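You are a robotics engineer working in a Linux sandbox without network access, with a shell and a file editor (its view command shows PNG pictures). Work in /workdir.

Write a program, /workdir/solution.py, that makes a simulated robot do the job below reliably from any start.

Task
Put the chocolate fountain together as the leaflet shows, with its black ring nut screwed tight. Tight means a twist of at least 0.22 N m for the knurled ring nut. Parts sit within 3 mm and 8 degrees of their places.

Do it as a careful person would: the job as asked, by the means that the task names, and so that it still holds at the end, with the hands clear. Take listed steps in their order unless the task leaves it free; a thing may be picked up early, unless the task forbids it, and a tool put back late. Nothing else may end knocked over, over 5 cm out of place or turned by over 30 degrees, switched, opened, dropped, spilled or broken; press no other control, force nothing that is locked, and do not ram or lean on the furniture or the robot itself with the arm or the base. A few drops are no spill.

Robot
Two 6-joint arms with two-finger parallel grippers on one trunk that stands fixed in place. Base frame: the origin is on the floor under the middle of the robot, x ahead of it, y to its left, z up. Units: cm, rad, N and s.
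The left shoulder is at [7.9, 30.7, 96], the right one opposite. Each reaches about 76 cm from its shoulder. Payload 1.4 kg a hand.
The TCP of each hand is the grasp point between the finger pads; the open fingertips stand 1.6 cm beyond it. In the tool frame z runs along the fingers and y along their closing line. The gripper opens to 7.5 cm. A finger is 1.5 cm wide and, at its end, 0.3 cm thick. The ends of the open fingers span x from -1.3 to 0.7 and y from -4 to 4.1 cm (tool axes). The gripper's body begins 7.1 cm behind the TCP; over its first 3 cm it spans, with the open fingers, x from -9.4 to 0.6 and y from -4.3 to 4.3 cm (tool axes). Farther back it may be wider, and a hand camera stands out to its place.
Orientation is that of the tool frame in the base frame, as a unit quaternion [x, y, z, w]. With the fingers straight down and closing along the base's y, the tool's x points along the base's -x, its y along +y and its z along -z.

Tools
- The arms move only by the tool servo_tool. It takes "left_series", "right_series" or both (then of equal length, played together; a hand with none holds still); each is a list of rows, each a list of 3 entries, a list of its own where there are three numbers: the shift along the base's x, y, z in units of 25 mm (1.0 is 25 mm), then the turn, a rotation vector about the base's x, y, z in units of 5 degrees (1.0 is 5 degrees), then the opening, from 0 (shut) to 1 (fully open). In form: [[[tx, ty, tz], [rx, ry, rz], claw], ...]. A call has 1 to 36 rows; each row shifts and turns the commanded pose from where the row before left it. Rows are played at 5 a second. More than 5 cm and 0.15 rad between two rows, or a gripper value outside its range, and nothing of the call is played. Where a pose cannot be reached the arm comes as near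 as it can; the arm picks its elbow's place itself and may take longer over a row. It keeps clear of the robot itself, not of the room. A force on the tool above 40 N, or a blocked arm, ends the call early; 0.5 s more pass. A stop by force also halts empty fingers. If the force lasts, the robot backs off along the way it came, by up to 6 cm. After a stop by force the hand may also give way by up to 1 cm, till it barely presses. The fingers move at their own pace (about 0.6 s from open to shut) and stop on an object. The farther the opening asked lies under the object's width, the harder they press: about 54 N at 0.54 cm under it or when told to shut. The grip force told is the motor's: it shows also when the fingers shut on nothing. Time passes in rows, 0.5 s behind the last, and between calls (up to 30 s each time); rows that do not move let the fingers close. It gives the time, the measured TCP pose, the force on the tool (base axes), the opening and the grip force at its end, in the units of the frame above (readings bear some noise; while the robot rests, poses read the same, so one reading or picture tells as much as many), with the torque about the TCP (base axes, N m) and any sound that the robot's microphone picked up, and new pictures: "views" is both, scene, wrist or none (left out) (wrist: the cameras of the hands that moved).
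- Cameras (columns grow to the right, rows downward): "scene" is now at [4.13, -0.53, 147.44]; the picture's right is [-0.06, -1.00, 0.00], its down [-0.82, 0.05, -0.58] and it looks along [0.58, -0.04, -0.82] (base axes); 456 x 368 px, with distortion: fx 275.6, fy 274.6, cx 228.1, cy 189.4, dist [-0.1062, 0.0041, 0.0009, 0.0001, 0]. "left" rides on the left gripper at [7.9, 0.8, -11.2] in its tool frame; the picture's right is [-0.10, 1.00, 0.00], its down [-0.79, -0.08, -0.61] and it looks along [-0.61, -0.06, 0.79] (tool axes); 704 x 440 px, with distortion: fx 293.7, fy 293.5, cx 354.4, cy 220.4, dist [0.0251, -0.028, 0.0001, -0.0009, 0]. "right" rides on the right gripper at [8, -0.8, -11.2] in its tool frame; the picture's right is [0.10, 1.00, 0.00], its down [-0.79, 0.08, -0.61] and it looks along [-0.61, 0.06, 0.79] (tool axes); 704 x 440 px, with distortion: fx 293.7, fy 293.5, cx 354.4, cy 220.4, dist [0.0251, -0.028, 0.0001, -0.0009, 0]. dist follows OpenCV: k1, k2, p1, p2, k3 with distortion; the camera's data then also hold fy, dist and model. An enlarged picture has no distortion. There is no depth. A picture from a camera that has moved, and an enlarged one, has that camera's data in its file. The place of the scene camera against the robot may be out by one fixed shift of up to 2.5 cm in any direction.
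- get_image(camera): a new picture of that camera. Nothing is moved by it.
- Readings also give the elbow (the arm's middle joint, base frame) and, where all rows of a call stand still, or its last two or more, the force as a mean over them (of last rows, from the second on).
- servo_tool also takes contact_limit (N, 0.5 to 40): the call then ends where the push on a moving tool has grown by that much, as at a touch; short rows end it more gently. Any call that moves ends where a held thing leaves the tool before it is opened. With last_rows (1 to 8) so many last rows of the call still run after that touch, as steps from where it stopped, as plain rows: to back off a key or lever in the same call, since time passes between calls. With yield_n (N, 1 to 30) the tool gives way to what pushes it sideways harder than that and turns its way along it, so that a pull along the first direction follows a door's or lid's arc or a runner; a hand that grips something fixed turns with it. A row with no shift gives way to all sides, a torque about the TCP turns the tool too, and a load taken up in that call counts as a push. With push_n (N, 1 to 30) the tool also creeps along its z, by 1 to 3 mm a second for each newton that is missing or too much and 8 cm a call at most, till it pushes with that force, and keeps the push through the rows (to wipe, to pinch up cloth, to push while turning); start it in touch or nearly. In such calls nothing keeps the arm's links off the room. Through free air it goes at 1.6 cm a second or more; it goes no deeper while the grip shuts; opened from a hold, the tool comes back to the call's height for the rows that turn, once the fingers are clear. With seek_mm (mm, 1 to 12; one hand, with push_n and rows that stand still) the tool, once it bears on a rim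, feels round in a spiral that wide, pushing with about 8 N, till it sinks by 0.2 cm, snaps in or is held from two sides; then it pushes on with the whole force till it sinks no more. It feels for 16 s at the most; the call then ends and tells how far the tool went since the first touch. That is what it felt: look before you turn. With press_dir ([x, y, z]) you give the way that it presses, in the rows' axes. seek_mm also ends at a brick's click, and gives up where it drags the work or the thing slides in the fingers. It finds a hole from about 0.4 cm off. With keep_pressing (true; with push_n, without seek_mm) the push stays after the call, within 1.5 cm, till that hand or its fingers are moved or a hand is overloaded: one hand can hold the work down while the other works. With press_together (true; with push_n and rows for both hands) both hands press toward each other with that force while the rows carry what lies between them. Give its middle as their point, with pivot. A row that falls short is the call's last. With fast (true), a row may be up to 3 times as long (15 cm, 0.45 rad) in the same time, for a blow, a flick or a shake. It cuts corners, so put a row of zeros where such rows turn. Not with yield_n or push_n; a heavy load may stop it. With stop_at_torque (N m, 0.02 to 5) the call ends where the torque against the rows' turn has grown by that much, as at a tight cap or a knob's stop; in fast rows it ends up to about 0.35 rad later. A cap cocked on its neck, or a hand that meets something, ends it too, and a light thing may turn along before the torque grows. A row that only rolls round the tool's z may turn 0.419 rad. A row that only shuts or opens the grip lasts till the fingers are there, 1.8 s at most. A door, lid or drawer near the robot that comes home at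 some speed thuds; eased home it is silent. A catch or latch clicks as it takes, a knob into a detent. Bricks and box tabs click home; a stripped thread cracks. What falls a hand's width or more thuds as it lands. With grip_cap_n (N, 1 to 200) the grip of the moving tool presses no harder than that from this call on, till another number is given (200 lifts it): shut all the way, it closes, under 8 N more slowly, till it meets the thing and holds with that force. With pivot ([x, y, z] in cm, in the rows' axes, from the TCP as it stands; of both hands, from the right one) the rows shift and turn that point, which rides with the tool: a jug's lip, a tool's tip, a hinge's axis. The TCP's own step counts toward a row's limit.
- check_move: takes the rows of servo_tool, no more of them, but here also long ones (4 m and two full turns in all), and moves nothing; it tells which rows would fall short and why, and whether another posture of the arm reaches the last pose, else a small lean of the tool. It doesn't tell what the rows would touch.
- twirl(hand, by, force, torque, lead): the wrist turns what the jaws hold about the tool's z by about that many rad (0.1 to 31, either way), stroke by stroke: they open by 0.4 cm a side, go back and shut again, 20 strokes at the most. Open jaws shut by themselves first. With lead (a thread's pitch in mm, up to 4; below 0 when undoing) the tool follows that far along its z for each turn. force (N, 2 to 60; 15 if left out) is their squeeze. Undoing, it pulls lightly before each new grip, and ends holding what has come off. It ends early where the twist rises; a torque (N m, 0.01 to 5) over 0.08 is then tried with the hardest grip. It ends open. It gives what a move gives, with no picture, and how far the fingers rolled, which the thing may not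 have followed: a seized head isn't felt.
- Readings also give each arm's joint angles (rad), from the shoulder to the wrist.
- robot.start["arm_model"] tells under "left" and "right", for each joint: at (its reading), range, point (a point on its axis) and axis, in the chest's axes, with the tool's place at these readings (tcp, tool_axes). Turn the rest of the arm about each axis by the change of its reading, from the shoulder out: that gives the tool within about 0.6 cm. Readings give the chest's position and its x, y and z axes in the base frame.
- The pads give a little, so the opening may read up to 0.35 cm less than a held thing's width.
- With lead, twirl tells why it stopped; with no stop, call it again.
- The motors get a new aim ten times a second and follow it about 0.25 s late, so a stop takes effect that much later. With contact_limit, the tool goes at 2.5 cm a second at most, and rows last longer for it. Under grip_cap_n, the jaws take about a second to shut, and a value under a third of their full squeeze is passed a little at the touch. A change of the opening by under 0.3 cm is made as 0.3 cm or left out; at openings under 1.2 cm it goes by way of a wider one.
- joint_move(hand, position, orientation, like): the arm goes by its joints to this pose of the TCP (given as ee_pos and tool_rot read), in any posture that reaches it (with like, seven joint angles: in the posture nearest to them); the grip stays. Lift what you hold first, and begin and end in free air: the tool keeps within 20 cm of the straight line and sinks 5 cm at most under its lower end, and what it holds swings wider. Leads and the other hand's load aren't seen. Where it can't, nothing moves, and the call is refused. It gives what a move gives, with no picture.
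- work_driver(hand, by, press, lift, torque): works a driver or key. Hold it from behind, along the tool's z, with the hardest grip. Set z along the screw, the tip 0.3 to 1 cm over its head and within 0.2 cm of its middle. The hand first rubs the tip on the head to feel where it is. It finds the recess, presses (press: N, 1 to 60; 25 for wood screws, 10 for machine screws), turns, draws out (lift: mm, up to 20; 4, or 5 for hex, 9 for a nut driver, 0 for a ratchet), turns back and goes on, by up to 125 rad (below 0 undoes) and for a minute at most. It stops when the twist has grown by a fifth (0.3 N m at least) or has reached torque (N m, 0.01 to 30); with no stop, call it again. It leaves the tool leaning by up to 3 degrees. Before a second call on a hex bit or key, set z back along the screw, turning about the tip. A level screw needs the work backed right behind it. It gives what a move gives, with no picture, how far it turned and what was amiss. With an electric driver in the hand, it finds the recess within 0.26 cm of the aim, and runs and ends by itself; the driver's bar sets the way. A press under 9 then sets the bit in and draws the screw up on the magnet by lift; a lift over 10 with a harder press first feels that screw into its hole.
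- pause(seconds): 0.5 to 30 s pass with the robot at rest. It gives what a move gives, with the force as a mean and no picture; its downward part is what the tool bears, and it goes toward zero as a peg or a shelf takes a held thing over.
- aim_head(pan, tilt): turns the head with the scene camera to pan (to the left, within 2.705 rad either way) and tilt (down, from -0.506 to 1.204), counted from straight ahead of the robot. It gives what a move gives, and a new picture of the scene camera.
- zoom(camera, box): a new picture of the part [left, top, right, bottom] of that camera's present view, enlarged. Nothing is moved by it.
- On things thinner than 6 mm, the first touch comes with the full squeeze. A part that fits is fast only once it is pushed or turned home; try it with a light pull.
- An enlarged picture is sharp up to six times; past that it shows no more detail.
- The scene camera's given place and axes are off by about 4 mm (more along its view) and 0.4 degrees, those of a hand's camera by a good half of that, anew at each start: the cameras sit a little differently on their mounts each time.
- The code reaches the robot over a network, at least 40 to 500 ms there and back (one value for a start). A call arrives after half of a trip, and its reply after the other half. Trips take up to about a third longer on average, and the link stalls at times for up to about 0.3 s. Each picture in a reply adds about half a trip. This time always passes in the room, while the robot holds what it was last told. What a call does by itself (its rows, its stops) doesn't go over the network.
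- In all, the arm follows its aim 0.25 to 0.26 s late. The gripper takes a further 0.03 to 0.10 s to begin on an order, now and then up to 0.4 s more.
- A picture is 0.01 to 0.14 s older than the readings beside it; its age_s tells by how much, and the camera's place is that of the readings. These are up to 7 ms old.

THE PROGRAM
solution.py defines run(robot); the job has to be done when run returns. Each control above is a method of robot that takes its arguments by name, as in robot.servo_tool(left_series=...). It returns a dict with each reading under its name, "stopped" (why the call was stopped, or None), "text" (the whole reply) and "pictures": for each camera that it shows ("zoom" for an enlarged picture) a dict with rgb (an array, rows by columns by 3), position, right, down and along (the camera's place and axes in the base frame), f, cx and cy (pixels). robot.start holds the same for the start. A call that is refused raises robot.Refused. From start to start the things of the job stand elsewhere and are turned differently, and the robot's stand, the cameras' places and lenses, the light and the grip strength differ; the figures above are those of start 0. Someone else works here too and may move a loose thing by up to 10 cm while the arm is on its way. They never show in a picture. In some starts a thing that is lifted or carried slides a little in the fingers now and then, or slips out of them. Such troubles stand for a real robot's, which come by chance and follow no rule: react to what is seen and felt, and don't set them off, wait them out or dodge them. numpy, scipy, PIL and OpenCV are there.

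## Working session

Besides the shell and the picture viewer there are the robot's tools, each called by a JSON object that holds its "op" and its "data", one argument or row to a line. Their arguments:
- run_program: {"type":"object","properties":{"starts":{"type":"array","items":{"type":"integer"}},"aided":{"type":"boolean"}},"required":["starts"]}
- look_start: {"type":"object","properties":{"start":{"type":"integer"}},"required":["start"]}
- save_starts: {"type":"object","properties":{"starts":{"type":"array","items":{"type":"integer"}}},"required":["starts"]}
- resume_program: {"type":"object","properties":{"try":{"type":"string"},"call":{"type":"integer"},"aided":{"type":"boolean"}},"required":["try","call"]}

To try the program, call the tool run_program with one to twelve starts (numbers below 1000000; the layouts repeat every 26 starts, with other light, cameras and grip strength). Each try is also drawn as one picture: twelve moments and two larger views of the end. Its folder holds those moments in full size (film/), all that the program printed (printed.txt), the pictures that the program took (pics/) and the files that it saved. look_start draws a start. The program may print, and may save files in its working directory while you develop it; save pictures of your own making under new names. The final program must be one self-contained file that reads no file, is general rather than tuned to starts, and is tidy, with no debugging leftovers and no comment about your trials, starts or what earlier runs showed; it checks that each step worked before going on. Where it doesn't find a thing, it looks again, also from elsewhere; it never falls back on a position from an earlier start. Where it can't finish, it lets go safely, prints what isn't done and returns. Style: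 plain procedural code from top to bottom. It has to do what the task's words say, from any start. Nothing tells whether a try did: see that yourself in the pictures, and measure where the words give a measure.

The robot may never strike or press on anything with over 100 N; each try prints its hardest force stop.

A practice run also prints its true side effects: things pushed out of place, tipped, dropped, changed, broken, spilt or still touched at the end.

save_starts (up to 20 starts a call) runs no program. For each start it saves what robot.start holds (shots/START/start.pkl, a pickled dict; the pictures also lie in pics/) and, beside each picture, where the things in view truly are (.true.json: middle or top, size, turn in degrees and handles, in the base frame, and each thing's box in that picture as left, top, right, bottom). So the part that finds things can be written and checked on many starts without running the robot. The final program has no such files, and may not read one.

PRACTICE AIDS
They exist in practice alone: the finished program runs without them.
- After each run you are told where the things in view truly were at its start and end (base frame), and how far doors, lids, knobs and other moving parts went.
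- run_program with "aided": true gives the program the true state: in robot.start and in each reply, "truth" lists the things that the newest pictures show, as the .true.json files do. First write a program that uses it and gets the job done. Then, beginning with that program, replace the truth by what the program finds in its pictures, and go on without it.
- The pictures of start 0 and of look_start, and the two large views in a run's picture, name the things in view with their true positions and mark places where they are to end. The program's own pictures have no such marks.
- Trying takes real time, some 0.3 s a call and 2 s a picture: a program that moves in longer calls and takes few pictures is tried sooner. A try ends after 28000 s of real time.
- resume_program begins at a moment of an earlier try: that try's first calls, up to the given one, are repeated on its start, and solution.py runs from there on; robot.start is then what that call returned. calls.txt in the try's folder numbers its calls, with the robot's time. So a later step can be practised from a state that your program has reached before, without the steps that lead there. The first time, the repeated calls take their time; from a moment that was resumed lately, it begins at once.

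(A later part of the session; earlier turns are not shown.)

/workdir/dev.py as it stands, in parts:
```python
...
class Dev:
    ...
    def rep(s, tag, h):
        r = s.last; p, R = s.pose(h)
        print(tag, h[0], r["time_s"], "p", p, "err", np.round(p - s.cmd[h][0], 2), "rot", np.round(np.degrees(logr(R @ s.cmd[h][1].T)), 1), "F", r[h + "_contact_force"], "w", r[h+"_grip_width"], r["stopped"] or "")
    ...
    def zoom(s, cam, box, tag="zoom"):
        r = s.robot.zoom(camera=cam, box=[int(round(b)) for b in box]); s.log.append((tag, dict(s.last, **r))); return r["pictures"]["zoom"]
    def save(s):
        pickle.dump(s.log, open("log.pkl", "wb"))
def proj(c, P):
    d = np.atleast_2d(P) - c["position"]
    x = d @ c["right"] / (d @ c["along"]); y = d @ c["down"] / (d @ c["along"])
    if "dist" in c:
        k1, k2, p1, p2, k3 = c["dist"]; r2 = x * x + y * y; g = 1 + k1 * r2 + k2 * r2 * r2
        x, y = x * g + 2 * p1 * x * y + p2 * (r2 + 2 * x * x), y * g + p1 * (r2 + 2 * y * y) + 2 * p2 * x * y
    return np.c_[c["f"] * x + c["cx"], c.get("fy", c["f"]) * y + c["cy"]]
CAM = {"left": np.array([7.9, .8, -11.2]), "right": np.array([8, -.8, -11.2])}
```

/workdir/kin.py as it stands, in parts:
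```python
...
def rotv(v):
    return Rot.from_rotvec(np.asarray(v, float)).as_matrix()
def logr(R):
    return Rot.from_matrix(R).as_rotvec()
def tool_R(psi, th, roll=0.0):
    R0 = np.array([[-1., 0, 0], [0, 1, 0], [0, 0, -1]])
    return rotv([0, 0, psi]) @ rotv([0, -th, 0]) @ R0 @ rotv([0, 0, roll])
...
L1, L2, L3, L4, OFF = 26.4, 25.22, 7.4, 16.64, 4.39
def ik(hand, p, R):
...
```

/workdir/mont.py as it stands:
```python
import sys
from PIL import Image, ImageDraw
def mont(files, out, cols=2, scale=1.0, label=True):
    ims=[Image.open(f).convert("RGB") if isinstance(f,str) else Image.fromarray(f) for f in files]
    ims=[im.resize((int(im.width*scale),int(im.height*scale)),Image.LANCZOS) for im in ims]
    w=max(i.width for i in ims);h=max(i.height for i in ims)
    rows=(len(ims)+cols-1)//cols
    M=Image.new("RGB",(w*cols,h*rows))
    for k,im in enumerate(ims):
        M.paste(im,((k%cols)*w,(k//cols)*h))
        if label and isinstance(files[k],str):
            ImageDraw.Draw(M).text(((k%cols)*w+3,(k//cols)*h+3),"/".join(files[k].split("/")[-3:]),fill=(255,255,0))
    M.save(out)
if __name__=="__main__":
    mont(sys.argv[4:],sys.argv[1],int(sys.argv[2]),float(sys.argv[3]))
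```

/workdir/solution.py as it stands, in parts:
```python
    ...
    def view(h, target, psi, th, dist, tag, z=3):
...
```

View /workdir/tmp/a.png

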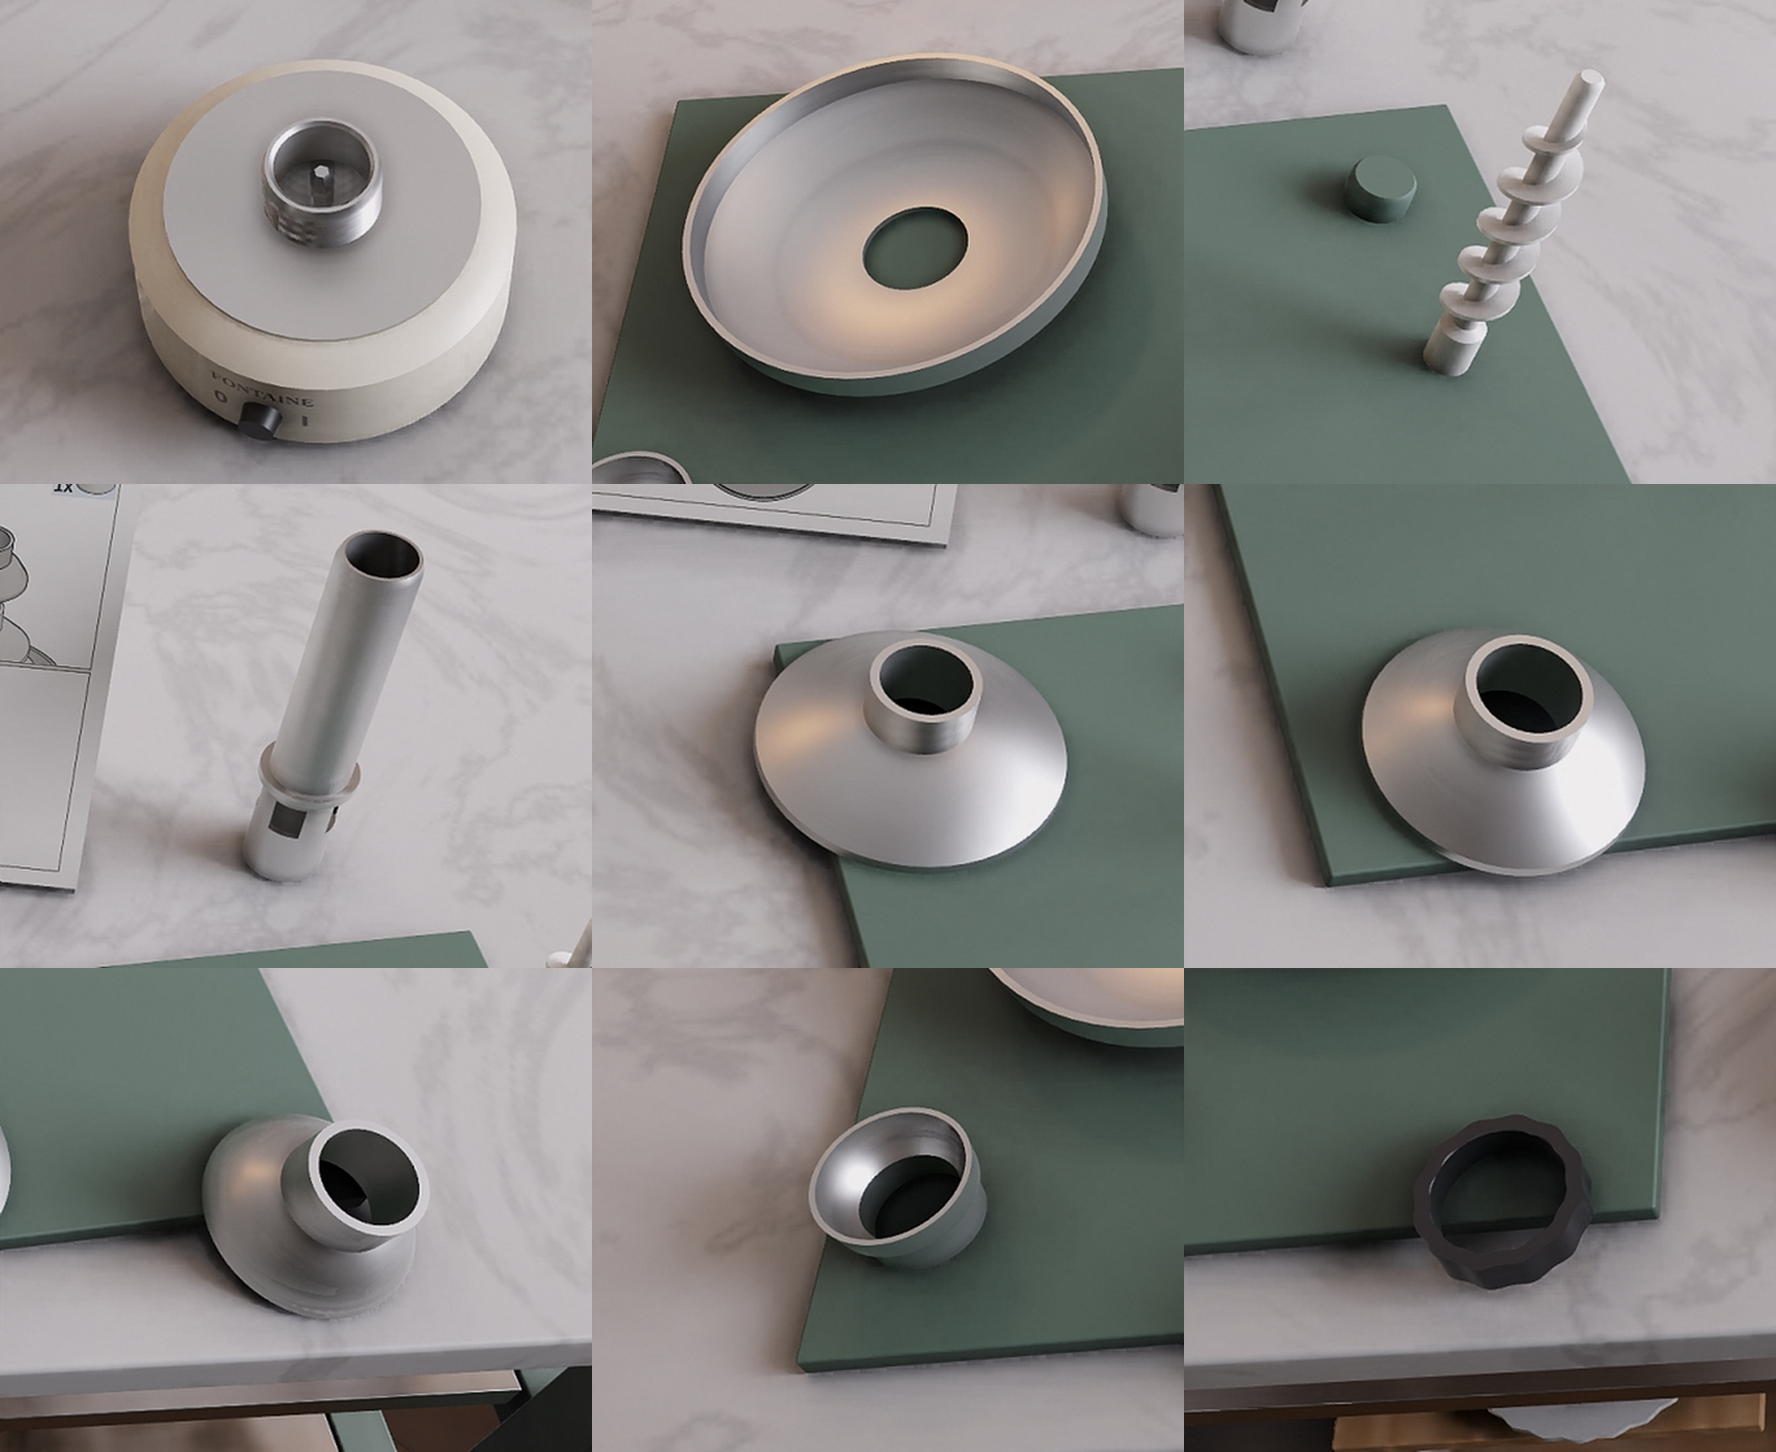

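```bash
cd /workdir && cat > t2.py <<'EOF'
import pickle, numpy as np
from mont import mont
L=pickle.load(open("runs/004_start0/log.pkl","rb"))
g=lambda i: list(L[i][1]["pictures"].values())[0]["rgb"]
mont([g(i) for i in (16,17,21,22,36,37,53,63)],"tmp/a.png",2,1.0)
print(g(17).shape)
EOF
python3 t2.py
```

```text
(442, 704, 3)
```

View /workdir/tmp/a.png

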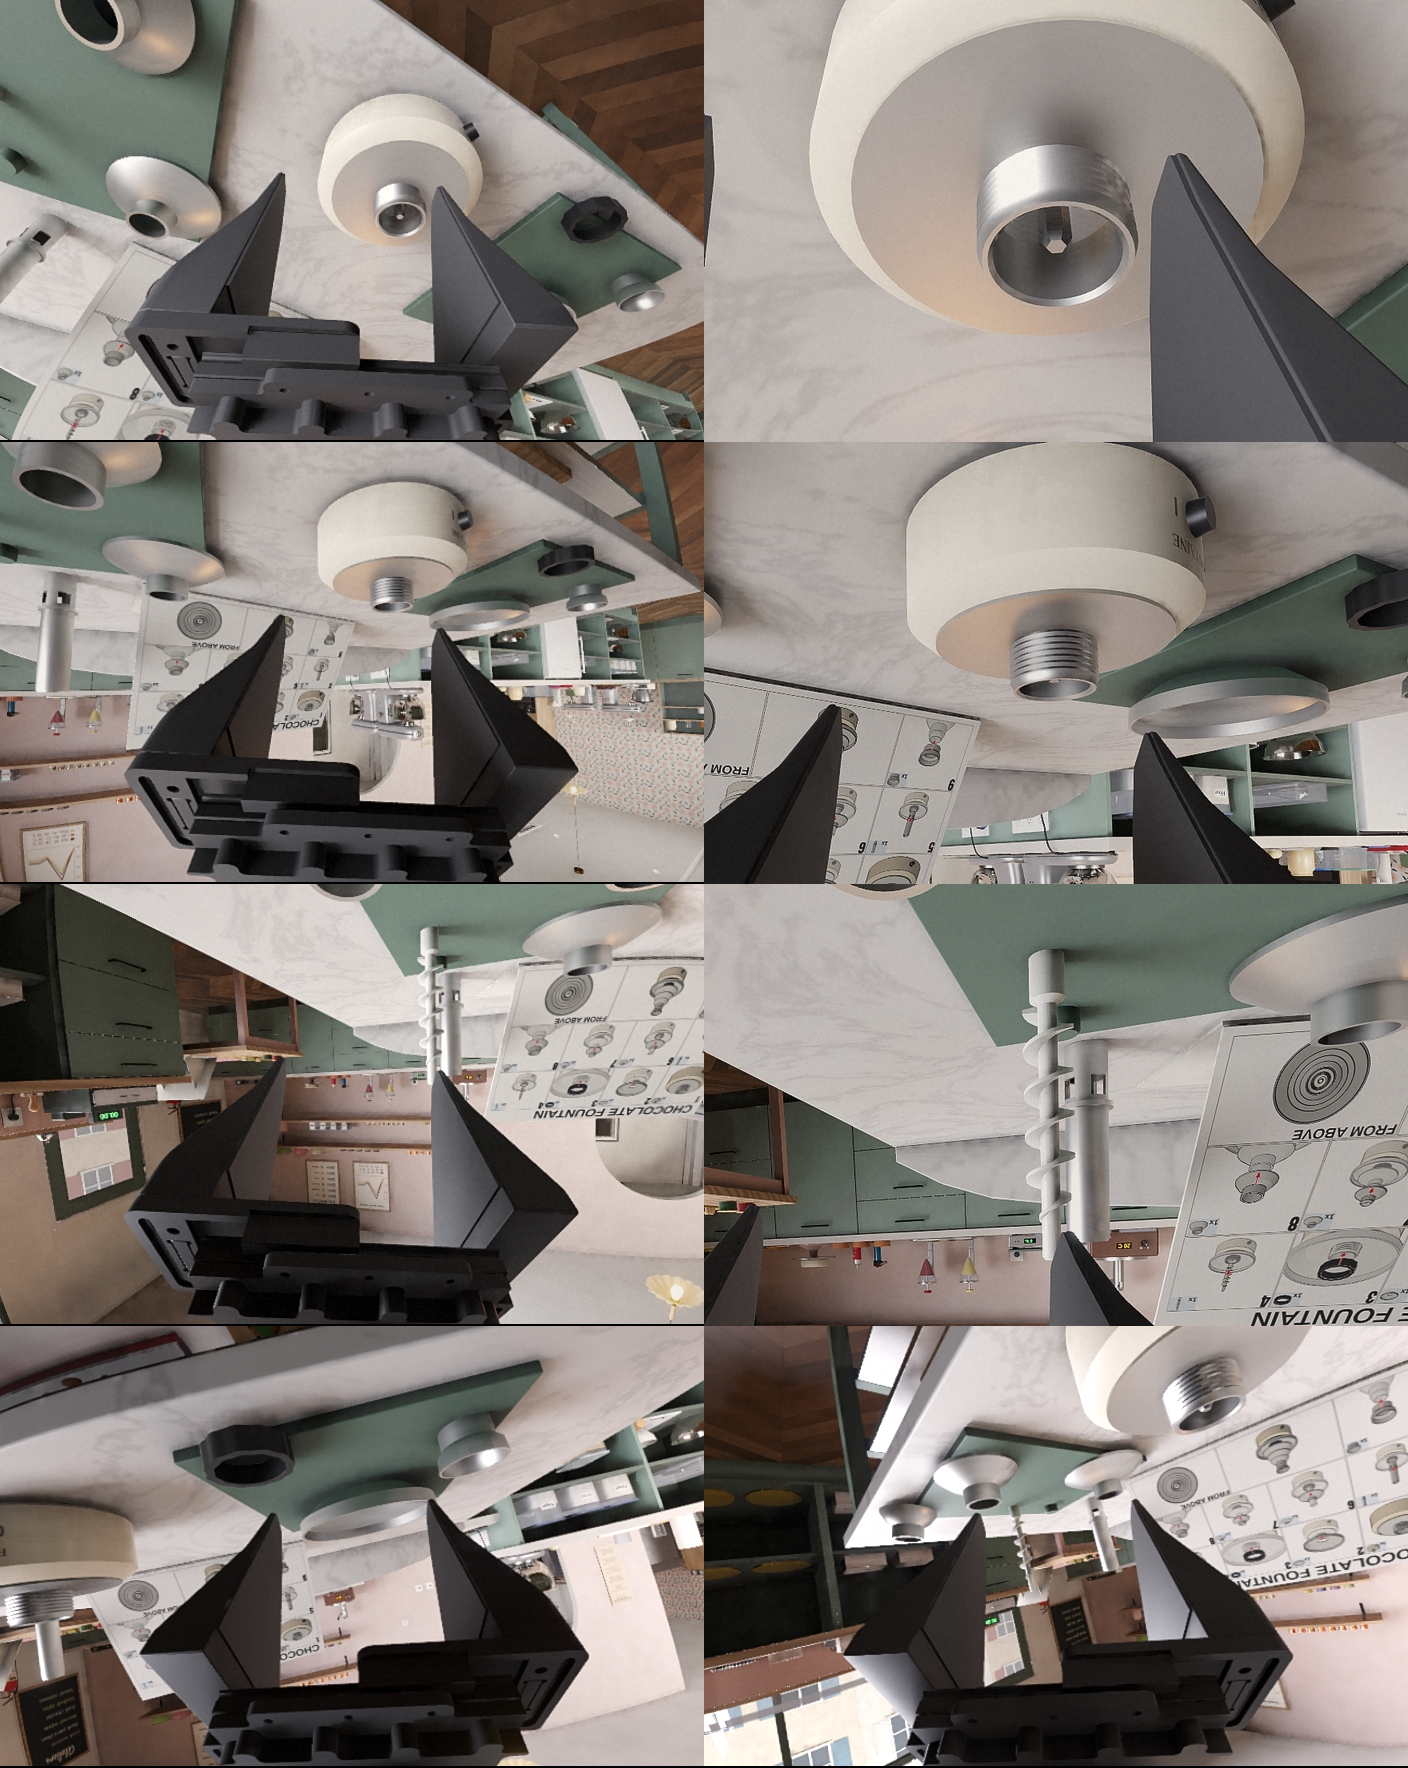

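```bash
cd /workdir && cat > vis.py <<'EOF'
import numpy as np, cv2
from scipy.ndimage import map_coordinates
from kin import *
UP = np.array([0, 0, 1.])
def unit(v):
    v = np.asarray(v, float)
    return v / np.linalg.norm(v, axis=-1, keepdims=True)
def frame(axis):
    a = unit(np.cross([0, 1., 0], axis)) if abs(axis[1]) < .9 else unit(np.cross(axis, [0, 0, 1.]))
    return np.column_stack([a, np.cross(axis, a), axis])
def make_view(pic):
    img = np.sqrt(pic["rgb"].astype(np.float32) + 8) * 16
    return dict(eye=np.array(pic["position"], float), R=Rot.from_matrix(np.column_stack([pic["right"], pic["down"], pic["along"]])).as_matrix(),
                f=np.array([pic["f"], pic.get("fy", pic["f"])]), c=np.array([pic["cx"], pic["cy"]]), dist=np.array(pic.get("dist", np.zeros(5))),
                img=img, rgb=pic["rgb"])
def project(view, P):
    d = (P - view["eye"]) @ view["R"]
    z = np.maximum(d[..., 2], .5)
    x, y = d[..., 0] / z, d[..., 1] / z
    k1, k2, p1, p2, _ = view["dist"]
    if k1:
        r2 = np.minimum(x * x + y * y, 2.5); g = 1 + k1 * r2 + k2 * r2 * r2
        x, y = x * g + 2 * p1 * x * y + p2 * (r2 + 2 * x * x), y * g + p1 * (r2 + 2 * y * y) + 2 * p2 * x * y
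    return np.stack([x, y], -1) * view["f"] + view["c"]
def normals(prof):
    d = np.roll(prof, -1, 0) - prof
    return unit(np.c_[d[:, 1], -d[:, 0]] + 1e-12)
def hidden(prof, P, E):
    """P, E in the part's frame."""
    n = normals(prof); q = np.roll(prof, -1, 0); D = E - P
    nr, nz = n[:, :1], n[:, 1:]; c = (n * prof).sum(1)[:, None]
    u = c - nz * P[:, 2]; w = -nz * D[:, 2]
    A = nr ** 2 * (D[:, :2] ** 2).sum(1) - w * w + 1e-12
    B = nr ** 2 * (P[:, :2] * D[:, :2]).sum(1) - u * w
    C = nr ** 2 * (P[:, :2] ** 2).sum(1) - u * u
    disc = B * B - A * C
    root = np.sqrt(np.maximum(disc, 0)); out = np.zeros(len(P), bool)
    for sg in (-1, 1):
        t = (-B + sg * root) / A
        r = np.hypot(P[:, 0] + t * D[:, 0], P[:, 1] + t * D[:, 1]); z = P[:, 2] + t * D[:, 2]
        e = q - prof
        s = ((r - prof[:, :1]) * e[:, :1] + (z - prof[:, 1:]) * e[:, 1:]) / ((e * e).sum(1)[:, None] + 1e-9)
        out |= ((t > 1e-4) & (t < 1) & (s >= 0) & (s <= 1) & (np.abs(nr * r + nz * z - c) < 2e-3)).any(0)
    return out
def outline(prof, sharp, E, step):
    """Edge samples in the part's frame seen from E: points, tangents, ids (vertex, next vertex, share)."""
    n = normals(prof); P, T, N, I = [], [], [], []
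    rho, az = np.hypot(E[0], E[1]), np.arctan2(E[1], E[0])
    for i, (r, z) in enumerate(prof):
        if sharp[i] and r > 0:
            k = int(np.clip(2 * np.pi * r / step, 16, 160)); a = np.arange(k) * 2 * np.pi / k
            m = unit(n[i] + n[i - 1]); e = np.c_[np.cos(a), np.sin(a), 0 * a]
            P.append(r * e + z * UP); T.append(np.cross(UP, e)); N.append(m[0] * e + m[1] * UP); I.append(np.tile([i, i, 0], (k, 1)))
        j = (i + 1) % len(prof); r1, z1 = prof[j]
        if n[i, 0] > .05:
            co = (n[i, 0] * r + n[i, 1] * (z - E[2])) / (n[i, 0] * rho + 1e-9)
            k = int(np.hypot(r1 - r, z1 - z) / step)
            if abs(co) < 1 and k:
                s = ((np.arange(k) + .5) / k)[:, None]
                for a in az + np.array([-1, 1]) * np.arccos(co):
                    e = np.array([np.cos(a), np.sin(a), 0])
                    P.append((r + s * (r1 - r)) * e + (z + s * (z1 - z)) * UP); T.append(np.tile(unit((r1 - r) * e + (z1 - z) * UP), (k, 1)))
                    N.append(np.tile(n[i, 0] * e + n[i, 1] * UP, (k, 1))); I.append(np.c_[np.full(k, i), np.full(k, j), s])
    P, T, N, I = map(np.concatenate, (P, T, N, I))
    ok = ~hidden(prof, P + .02 * N, E)
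    return P[ok], T[ok], N[ok], I[ok]
def edge_search(view, uv, nn, reach, sigma=.8):
    key = ("blur", sigma)
    if key not in view: view[key] = cv2.GaussianBlur(view["img"], (0, 0), sigma)
    s = np.arange(-reach - 1, reach + 1.01, .5, dtype=np.float32)
    tt = np.c_[-nn[:, 1], nn[:, 0]]; acc = 0
    for o in (-1.5, 0, 1.5):
        g = (uv[:, None] + o * tt[:, None] + s[None, :, None] * nn[:, None]).astype(np.float32)
        acc = acc + cv2.remap(view[key], g[..., 0], g[..., 1], cv2.INTER_CUBIC, borderMode=cv2.BORDER_REPLICATE) / 3
    g = np.linalg.norm(acc[:, 2:] - acc[:, :-2], axis=2) / np.sqrt(3); s = s[1:-1]
    a, b, c = g[:, :-2], g[:, 1:-1], g[:, 2:]
    peak = (b > a) & (b >= c)
    off = s[1:-1] + .25 * (a - c) / np.minimum(a - 2 * b + c, -1e-6)
    return np.where(peak, off, 1e3), np.where(peak, b, 0)
def draw(view, pts, color=(255, 0, 0), scale=2, im=None):
    if im is None: im = cv2.resize(view["rgb"], None, fx=scale, fy=scale, interpolation=cv2.INTER_CUBIC)
    for u in (project(view, pts) + .5) * scale - .5:
        if np.abs(u).max() < 5000: cv2.circle(im, (int(round(u[0] * 16)), int(round(u[1] * 16))), 12, color, -1, cv2.LINE_AA, 4)
    return im
EOF
cat > shapes0.py <<'EOF'
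import numpy as np
def tier(R, rise): return [(R-.25,0),(R,0),(R,.25),(2.1,2.5),(2.1,4.2),(1.78,4.2),(1.78,2.0)]
S = {
 "base": [(0,0),(7.4,0),(7.4,4.6),(6.2,5.85),(6.0,5.85),(6.0,6.0),(2.15,6.0),(2.15,8.4),(2.0,8.6),(1.78,8.6),(1.78,6.2),(0,6.2)],
 "basin": [(2.25,0),(4.5,0),(8.9,2.0),(8.9,3.4),(8.6,3.4),(8.6,2.2),(4.5,.25),(2.25,.25)],
 "auger": [(0,0),(.9,0),(.9,2.2),(.5,2.6),(.5,15.5),(.35,15.7),(0,15.7)],
 "column": [(1.45,0),(1.7,.3),(1.7,4.6),(2.15,4.6),(2.15,4.95),(1.7,4.95),(1.7,15.8),(1.55,16.2),(1.45,16.2)],
 "large": tier(6.2,0), "medium": tier(5.0,0), "small": tier(3.9,0),
 "crown": [(1.78,0),(2.1,0),(2.1,1.4),(2.8,2.4),(2.8,3.2),(2.55,3.2),(1.78,1.6)],
 "nut": [(2.2,0),(2.8,0),(2.8,1.6),(2.2,1.6)],
}
NAMES={"base":"fountain base","basin":"fountain basin","auger":"fountain auger","column":"fountain column","large":"large fountain tier","medium":"medium fountain tier","small":"small fountain tier","crown":"fountain crown","nut":"knurled ring nut"}
EOF
cat > t3.py <<'EOF'
import pickle
from vis import *
from shapes0 import *
from mont import mont
L=pickle.load(open("runs/004_start0/log.pkl","rb"))
T={t["name"]:t for t in L[0][1]["truth"]}
ims=[]
for tag,r in L[4:13]:
    n=[k for k,v in NAMES.items() if v==tag][0]
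    v=make_view(r["pictures"]["zoom"]); prof=np.array(S[n],float)
    pos=np.array(T[tag]["centre"])-UP*T[tag]["size"][2]/2
    P,_,_,_=outline(prof,np.ones(len(prof)),v["eye"]-pos,.25)
    ims.append(draw(v,P+pos,scale=1.3))
mont(ims,"tmp/a.png",3,1)
EOF
python3 t3.py
```

```text
(no output)
```

View /workdir/tmp/a.png

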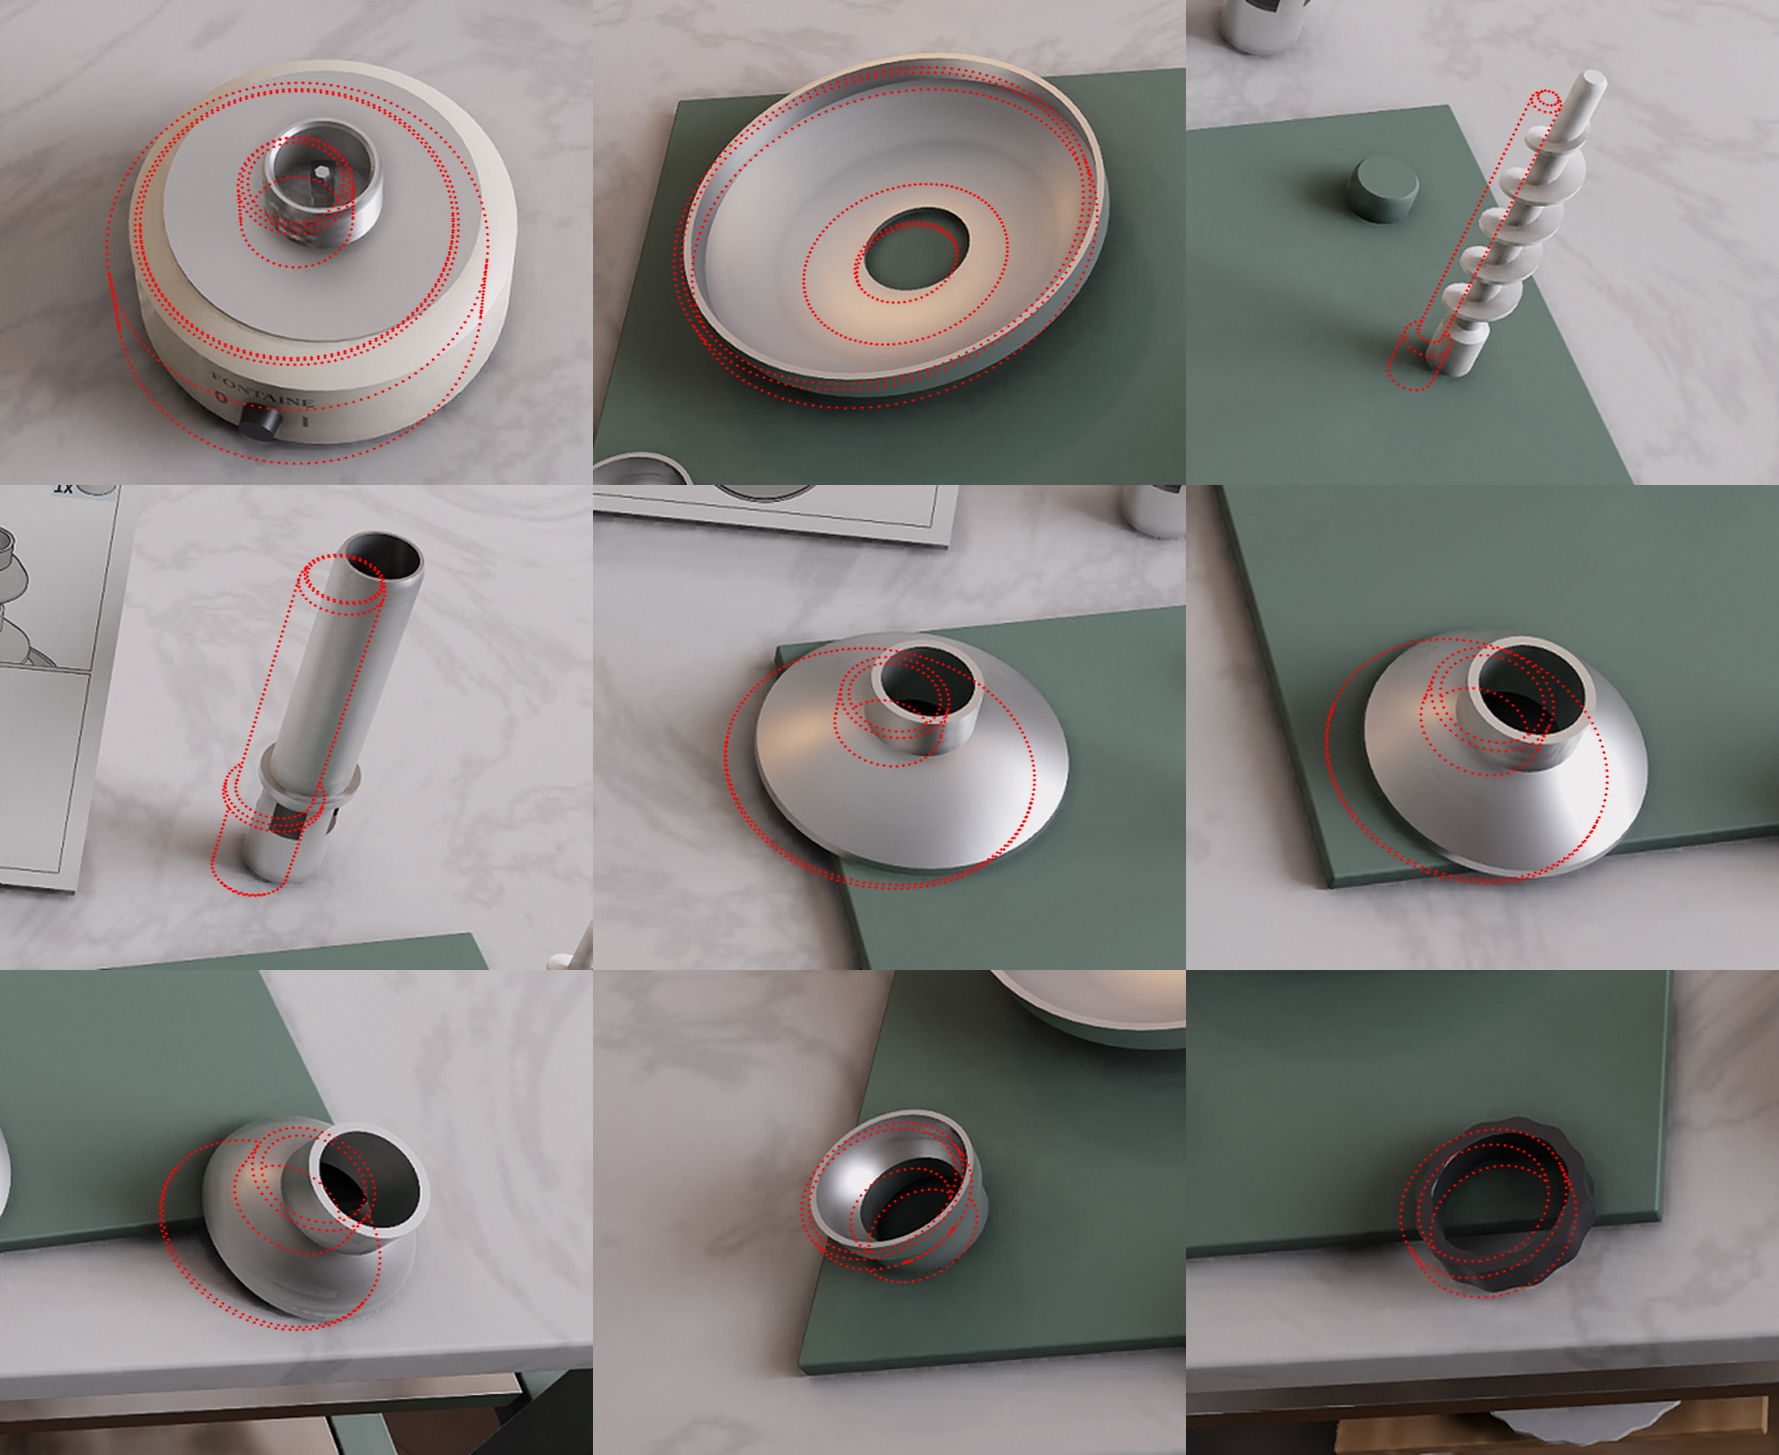

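```bash
cd /workdir && cat >> dev.py <<'EOF'

def plan(h, p0, R0, p1, R1):
    """joint-space interpolation, as list of poses"""
    q0, d0 = ik(h, p0, R0); q1, d1 = ik(h, p1, R1)
    n = int(max(1, np.ceil(np.linalg.norm(p1 - p0) / 2.5), np.ceil(np.abs(q1 - q0).max() / .1), np.ceil(np.linalg.norm(logr(R1 @ R0.T)) / .1)))
    return [fk2(h, q0 + (q1 - q0) * (i + 1) / n) for i in range(n - 1)] + [(p1, R1)]
def fk2(h, q):
    s = 1 if h == "left" else -1
    a = -s * q[0]; e = np.array([np.cos(a), np.sin(a), 0]); n = np.array([-e[1], e[0], 0]); up = np.array([0, 0, 1.])
    dr = lambda t: np.sin(t) * e + np.cos(t) * up
    pitch = q[1] + q[3] + q[4]; yaw = s * (q[5] - np.pi / 2)
    w6 = np.array([6., 30 * s, 96.]) + 2 * e + L1 * dr(q[1]) + L2 * dr(q[1] + q[3] - .2404) + L3 * dr(pitch)
    z = np.cos(yaw) * dr(pitch) + np.sin(yaw) * n
    x = rotv(-s * q[6] * z) @ dr(pitch + np.pi / 2)
    return w6 + L4 * z + OFF * x, np.column_stack([x, np.cross(z, x), z])
def jgo(D, h, p, R, claw=None, views="none", tag="go", still=0):
    p = np.array(p, float); claw = min(1, D.cmd[h][2]) if claw is None else claw
    rows = []; a, A = D.cmd[h][:2]
    for b, B in plan(h, a, A, p, R):
        rows.append([list((b - a) / 2.5), list(np.degrees(logr(B @ A.T)) / 5), claw]); a, A = b, B
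    rows += [[[0,0,0],[0,0,0],claw]] * still
    for i in range(0, len(rows), 36):
        D.last = D.robot.servo_tool(**{h + "_series": rows[i:i + 36]}, views=views)
        if "out of reach" in D.last["text"] or D.last["stopped"]: print([l for l in D.last["text"].split("\n") if "reach" in l], D.last["stopped"])
    D.cmd[h] = [p, R, claw]; D.log.append((tag, D.last))
    return D.last
EOF
cat > solution.py <<'EOF'
import sys
sys.path.insert(0, "/workdir")
from dev import *
def run(robot):
    D = Dev(robot)
    jgo(D, "left", [10, 55, 102], tool_R(1.3, .2))
    jgo(D, "right", [10, -55, 102], tool_R(-1.3, .2))
    c = D.img("scene", "scene")
    T = {t["name"]: np.array(t["centre"]) for t in D.log[-1][1]["truth"]}
    for n, p in T.items():
        if "board" in n or "leaflet" in n: continue
        u, v = proj(c, p)[0]
        h = 34
        D.zoom("scene", [u - h * 1.22, v - h, u + h * 1.22, v + h], n)
    def view(h, target, dpsi, th, dist, tag, z=2, roll=0):
        sh = np.array([6, 30 if h == "left" else -30, 0]); d = np.array(target) - sh
        R = tool_R(np.arctan2(d[1], d[0]) + dpsi, th, roll)
        look = R @ np.array([-.3, 0, .954])
        p = np.array(target) - dist * look - R @ CAM[h]
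        q, d = ik(h, p, R)
        if d > 51 or q[4] > 1.5 or q[3] > 2.9 or q[4] < -1.5:
            print("skip", tag); return
        a = D.cmd[h]
        jgo(D, h, [a[0][0], a[0][1], max(a[0][2], 94)], a[1]) if a[0][2] < 90 else None
        jgo(D, h, p, R, still=4)
        D.rep(tag, h)
        c = D.img(h, tag)
        u, v = proj(c, target)[0]
        u = np.clip(u, 352 / z, 704 - 352 / z); v = np.clip(v, 220 / z, 440 - 220 / z)
        if z > 1: D.zoom(h, [u - 352 / z, v - 220 / z, u + 352 / z, v + 220 / z], tag + " zoom")
    b = T["fountain base"] + [0, 0, 3]
    for h in ("right", "left"):
        view(h, b, 0, 0.25, 21, "base", 2)
        view(h, b, 0, 0.8, 22, "base", 2)
        view(h, b, 0.5, 0.6, 26, "base", 1)
        view(h, b, -0.5, 0.6, 26, "base", 1)
        view(h, b + [0,0,3], 0, 1.1, 30, "base", 1)
        view(h, b, 0, 0.3, 26, "base", 1, .8)
        view(h, b, 0, 0.3, 26, "base", 1, -.8)
        if h == "right":
            view(h, T["large fountain tier"] + [0,0,1], 0, 0.7, 23, "large", 2)
            view(h, T["medium fountain tier"] + [0,0,1], 0, 0.7, 22, "medium", 2)
            view(h, T["medium fountain tier"] + [0,0,1], 0, 0., 22, "medium", 2)
            view(h, T["small fountain tier"] + [0,0,1], 0, 0.5, 22, "small", 2)
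            view(h, T["fountain auger"], 0, 0.9, 26, "auger", 1.5)
            view(h, T["fountain auger"], 0, 0.4, 28, "auger", 2)
            jgo(D, h, D.cmd[h][0] + [0,0,6], tool_R(0, .9))
            view(h, T["fountain column"]+[0,0,2], 0, 0.6, 31, "column", 1.5)
            jgo(D, h, D.cmd[h][0] + [0,0,3], tool_R(0, .9))
            jgo(D, "right", [10, -55, 102], tool_R(-1.3, .2))
    view("left", T["knurled ring nut"], 0, 0.0, 19, "nut", 3)
    view("left", T["knurled ring nut"], 0, 0.6, 20, "nut", 3)
    view("left", T["fountain crown"], 0, 0.0, 20, "crown", 3)
    view("left", T["fountain crown"], 0, 0.75, 22, "crown", 3)
    view("left", T["fountain basin"], 0, 0.75, 28, "basin", 1.5)
    view("left", T["fountain basin"], 0, 0.1, 24, "basin", 1.2)
    D.save()
EOF
```

```text
(no output)
```

{"op": "run_program", "data": {
  "starts": [6,9],
  "aided": true
}}

```text
start 6: the program ran to its end; ended at 135 s after 90 calls; force stops 0; side effects: none; picture: runs/005_start6/film.png
truly, at the start (base frame, cm): fountain base middle [40.2, -1.5, 78.3], turned -61.0 degrees; fountain basin middle [51.2, 32.5, 76.7], turned 137.0 degrees; fountain auger middle [47.6, -35.0, 82.8], turned -90.0 degrees; fountain column middle [74.2, -27.6, 82.1], turned 49.0 degrees; large fountain tier middle [62.0, -14.2, 76.7], turned 90.0 degrees; medium fountain tier middle [46.6, -19.3, 77.1], turned -173.0 degrees; small fountain tier middle [40.3, -31.1, 77.1], turned 87.0 degrees; fountain crown middle [33.3, 32.5, 76.6], turned -161.0 degrees; knurled ring nut middle [32.5, 16.8, 75.4], turned -30.0 degrees; green peg board middle [46.1, -27.5, 75.3], turned -90.0 degrees; green draining board middle [46.5, 30.2, 74.5], turned -87.0 degrees
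truly, at the end (base frame, cm): fountain base middle [40.2, -1.5, 78.3], turned -61.0 degrees; fountain basin middle [51.2, 32.5, 76.7], turned 137.0 degrees; fountain auger middle [47.6, -35.0, 82.8], turned -90.0 degrees; fountain column middle [74.2, -27.6, 82.1], turned 49.0 degrees; large fountain tier middle [62.0, -14.2, 76.7], turned 90.0 degrees; medium fountain tier middle [46.6, -19.3, 77.1], turned -173.0 degrees; small fountain tier middle [40.3, -31.1, 77.1], turned 87.0 degrees; fountain crown middle [33.3, 32.5, 76.6], turned -161.0 degrees; knurled ring nut middle [32.5, 16.8, 75.4], turned -30.0 degrees; green draining board middle [46.5, 30.2, 74.5], turned -87.0 degrees; leaflet middle [80.8, -0.3, 87.3], turned -92.0 degrees
2.24 92.66] err [ 0.03 -0.07  0.02] rot [ 0.3  0.  -0. ] F [-0.3, -0.9, 0.4] w 7.5 
base r 32.5 p [ 27.5  -11.05  91.53] err [0.09 0.06 0.22] rot [0.2 0.2 0. ] F [0.1, 1.4, 0.3] w 7.5 
base r 36.8 p [37.26 -3.47 94.67] err [-0.11 -0.15  0.16] rot [-0.2 -0.5  0.2] F [-1.5, -0.9, 0.1] w 7.5 
base r 41.6 p [36.38 -3.86 94.07] err [ 0.04 -0.06 -0.1 ] rot [-0.1  0.4 -0.5] F [0.5, 0.5, -0.1] w 7.5 
large r 45.7 p [ 55.88 -15.15  86.98] err [-0.05 -0.07  0.36] rot [ 0.1 -0.2 -0.1] F [-0.1, 0.3, 0.4] w 7.5 
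medium r 50.7 p [ 41.37 -19.77  86.41] err [ 0.04  0.09 -0.08] rot [-0.1  0.4  0.2] F [0.5, 0.8, 0.7] w 7.5 
medium r 56.4 p [ 47.83 -18.11  88.16] err [0.08 0.06 0.27] rot [ 0.1 -0.6  0.1] F [-1.5, -0.8, -0.3] w 7.5 
['right hand out of reach, approached as far as the arm can: row 4 (row 4: joint 4 at its end (1 is at the shoulder); short by 0.9 cm and 0.0 rad)'] None
small r 63.3 p [ 36.84 -30.06  86.58] err [-0.02  0.13 -0.78] rot [ 0.2 -0.2  0. ] F [0.7, -0.1, 0.0] w 7.5 
auger r 67.6 p [ 37.25 -32.87  90.72] err [ 0.01  0.08 -0.69] rot [ 0.2 -0.1  0.1] F [1.2, -0.6, 0.0] w 7.5 
auger r 71.1 p [ 41.19 -33.37  96.22] err [-0.14  0.07 -0.71] rot [ 0.1 -0.6 -0. ] F [-1.4, 0.9, -0.6] w 7.5 
skip column
base l 84.6 p [39.2  -1.67 90.28] err [ 0.01 -0.01  0.02] rot [-0.1  0.  -0.5] F [-1.3, 1.4, -1.4] w 7.5 
base l 88.5 p [35.21  2.12 88.9 ] err [ 0.05  0.07 -0.15] rot [ 0.2  0.4 -0.1] F [1.4, 0.1, 0.7] w 7.5 
base l 92.5 p [32.65 -0.37 92.49] err [ 0.02  0.07 -0.09] rot [-0.1  0.2 -0.2] F [-0.2, 1.9, -1.2] w 7.5 
base l 96.5 p [36.87  5.41 92.47] err [-0.14 -0.03 -0.11] rot [0.4 0.  0.2] F [1.5, -1.7, -0.1] w 7.5 
base l 100.0 p [27.95  8.6  91.39] err [ 0.08 -0.17  0.17] rot [-0.   0.1 -0.3] F [1.3, -0.4, -0.2] w 7.5 
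base l 104.3 p [36.55  1.28 94.18] err [0.09 0.19 0.03] rot [-0.2 -0.1  0.1] F [-1.1, 1.7, -0.6] w 7.5 
base l 109.1 p [37.29  0.47 94.49] err [-0.08  0.02  0.  ] rot [ 0.  -0.3 -0.8] F [-0.8, 0.6, -0.8] w 7.5 
nut l 112.2 p [34.08 15.05 82.6 ] err [-0.03 -0.05  0.27] rot [-0.4 -0.1 -0.1] F [-0.2, -0.2, 0.7] w 7.5 
nut l 118.1 p [29.55 17.33 82.85] err [-0.01 -0.04 -0.13] rot [ 0.1  0.4 -0.4] F [1.6, -0.7, 0.2] w 7.5 
crown l 123.5 p [35.07 31.8  84.37] err [-0.2  -0.08 -0.11] rot [ 0.1 -0.1 -0.2] F [-1.2, -0.3, -0.4] w 7.5 
skip crown
basin l 129.2 p [40.31 31.11 87.62] err [-0.01  0.01 -0.09] rot [ 0.   0.2 -0.1] F [1.2, 0.1, 0.1] w 7.5 
basin l 134.6 p [50.67 31.62 88.51] err [-0.1  -0.06  0.1 ] rot [ 0.2 -0.1 -0.1] F [-2.7, -0.4, -0.5] w 7.5

start 9: the program ran to its end; ended at 124 s after 86 calls; force stops 0; side effects: none; picture: runs/005_start9/film.png
truly, at the start (base frame, cm): fountain base middle [43.7, 11.8, 78.3], turned 37.0 degrees; fountain basin middle [46.6, 37.7, 76.7], turned -96.0 degrees; fountain auger middle [42.6, -25.0, 82.8], turned -90.0 degrees; fountain column middle [61.6, -18.0, 82.1], turned 99.0 degrees; large fountain tier middle [49.1, -8.4, 77.1], turned -14.0 degrees; medium fountain tier middle [34.3, -12.9, 77.1], turned 8.0 degrees; small fountain tier middle [27.1, -31.7, 76.7], turned 91.0 degrees; fountain crown middle [32.5, 50.8, 76.6], turned -52.0 degrees; knurled ring nut middle [25.0, 33.6, 75.5], turned -36.0 degrees; green peg board middle [41.1, -17.5, 75.3], turned -90.0 degrees; green draining board middle [41.8, 38.2, 74.5], turned -96.0 degrees; leaflet middle [71.3, 12.6, 87.3], turned -88.0 degrees
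truly, at the end (base frame, cm): fountain base middle [34.6, 11.8, 78.3], turned 36.0 degrees; fountain basin middle [46.6, 37.7, 76.7], turned -96.0 degrees; fountain auger middle [42.6, -25.0, 82.8], turned -90.0 degrees; fountain column middle [61.6, -18.0, 82.1], turned 99.0 degrees; large fountain tier middle [49.1, -8.4, 77.1], turned -14.0 degrees; medium fountain tier middle [34.3, -12.9, 77.1], turned 8.0 degrees; small fountain tier middle [27.1, -31.7, 76.7], turned 91.0 degrees; fountain crown middle [32.5, 50.8, 76.6], turned -52.0 degrees; knurled ring nut middle [25.0, 33.6, 75.5], turned -36.0 degrees; green draining board middle [41.8, 38.2, 74.5], turned -96.0 degrees; leaflet middle [71.3, 12.6, 87.3], turned -88.0 degrees
0.1   0.05  0.13] rot [-0.2 -0.1 -0.2] F [-2.2, -1.6, -0.4] w 7.49 
base r 25.2 p [36.46 10.03 92.8 ] err [ 0.12 -0.04  0.16] rot [0.4 0.2 0.3] F [-1.2, -1.7, -0.2] w 7.49 
base r 29.4 p [32.46  0.58 91.27] err [ 0.06  0.11 -0.04] rot [-0.2  0.2  0. ] F [1.1, 1.8, -0.3] w 7.49 
skip base
base r 34.9 p [40.35  8.88 94.31] err [ 0.14 -0.1   0.14] rot [ 0.2 -0.1 -0.8] F [-1.6, -2.7, -0.6] w 7.49 
large r 39.6 p [ 43.3  -10.23  86.93] err [-0.01  0.18 -0.09] rot [-0.3  0.1  0.4] F [1.9, -0.2, -0.9] w 7.49 
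medium r 44.0 p [ 29.43 -14.8   86.49] err [0.02 0.12 0.  ] rot [-0.1  0.4  0.3] F [1.6, -0.4, -0.5] w 7.49 
medium r 49.2 p [ 34.98 -11.44  87.97] err [-0.1   0.05  0.08] rot [-0.  -0.3  0.3] F [-2.2, -0.5, 0.3] w 7.49 
["right hand out of reach, approached as far as the arm can: row 12 (row 12: the arm would meet the robot's body; short by 1.4 cm and 0.035 rad)"] None
small r 53.6 p [ 26.74 -28.02  90.48] err [3.03 2.6  3.52] rot [-0.1  5.3  7.5] F [1.7, 1.2, 1.4] w 7.49 
auger r 58.2 p [ 34.89 -23.1   95.05] err [2.83 2.53 3.64] rot [-3.4  5.3  6.2] F [0.3, -0.6, 0.6] w 7.49 
auger r 61.7 p [ 38.82 -22.53 100.21] err [2.68 2.54 3.28] rot [-0.6  5.6  7. ] F [-1.2, -0.7, -1.3] w 7.49 
column r 67.0 p [ 53.01 -17.07 101.98] err [2.77 2.56 3.45] rot [-2.4  4.9  6.8] F [-3.1, 0.2, -1.1] w 7.49 
base l 79.8 p [42.55 11.37 90.4 ] err [-0.23  0.01  0.14] rot [-0.2 -0.  -0.1] F [-1.0, 0.3, 0.1] w 7.49 
base l 83.4 p [37.85 13.78 88.97] err [ 0.01  0.04 -0.08] rot [ 0.2  0.5 -0. ] F [1.0, 0.1, -0.5] w 7.49 
base l 87.6 p [36.15 10.67 92.6 ] err [-0.    0.05  0.02] rot [-0.4  0.  -0.4] F [-0.5, 0.2, -0.3] w 7.49 
base l 91.8 p [38.62 17.53 92.51] err [-0.01  0.02 -0.07] rot [0.  0.1 0.1] F [0.6, -1.5, 0.0] w 7.49 
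skip base
base l 94.3 p [39.37 13.23 94.25] err [-0.    0.04  0.1 ] rot [-0.4 -0.1  0.3] F [-1.3, 1.2, -0.5] w 7.49 
base l 99.0 p [40.35 12.82 94.52] err [-0.07 -0.02  0.03] rot [ 0.4 -0.2 -0.4] F [-0.3, 1.0, 0.1] w 7.49 
nut l 102.7 p [27.36 33.06 82.45] err [ 0.05 -0.16  0.02] rot [-0.1  0.2 -0.1] F [0.1, 0.2, 0.0] w 7.49 
skip nut
crown l 107.8 p [34.51 51.26 84.65] err [ 0.02 -0.08  0.17] rot [-0.   0.1 -0.2] F [-0.4, -1.4, -0.2] w 7.49 
crown l 113.8 p [28.59 46.65 84.73] err [0.1  0.01 0.08] rot [-0.1  0.3 -0.1] F [-0.5, 1.3, 0.5] w 7.49 
basin l 118.7 p [36.04 34.89 87.87] err [0.04 0.01 0.16] rot [-0.  -0.3  0.3] F [0.6, 0.0, 1.1] w 7.49 
basin l 123.9 p [46.34 36.72 88.55] err [ 0.05 -0.11  0.14] rot [ 0.2 -0.4 -0.2] F [-2.2, -0.4, -0.4] w 7.49
```

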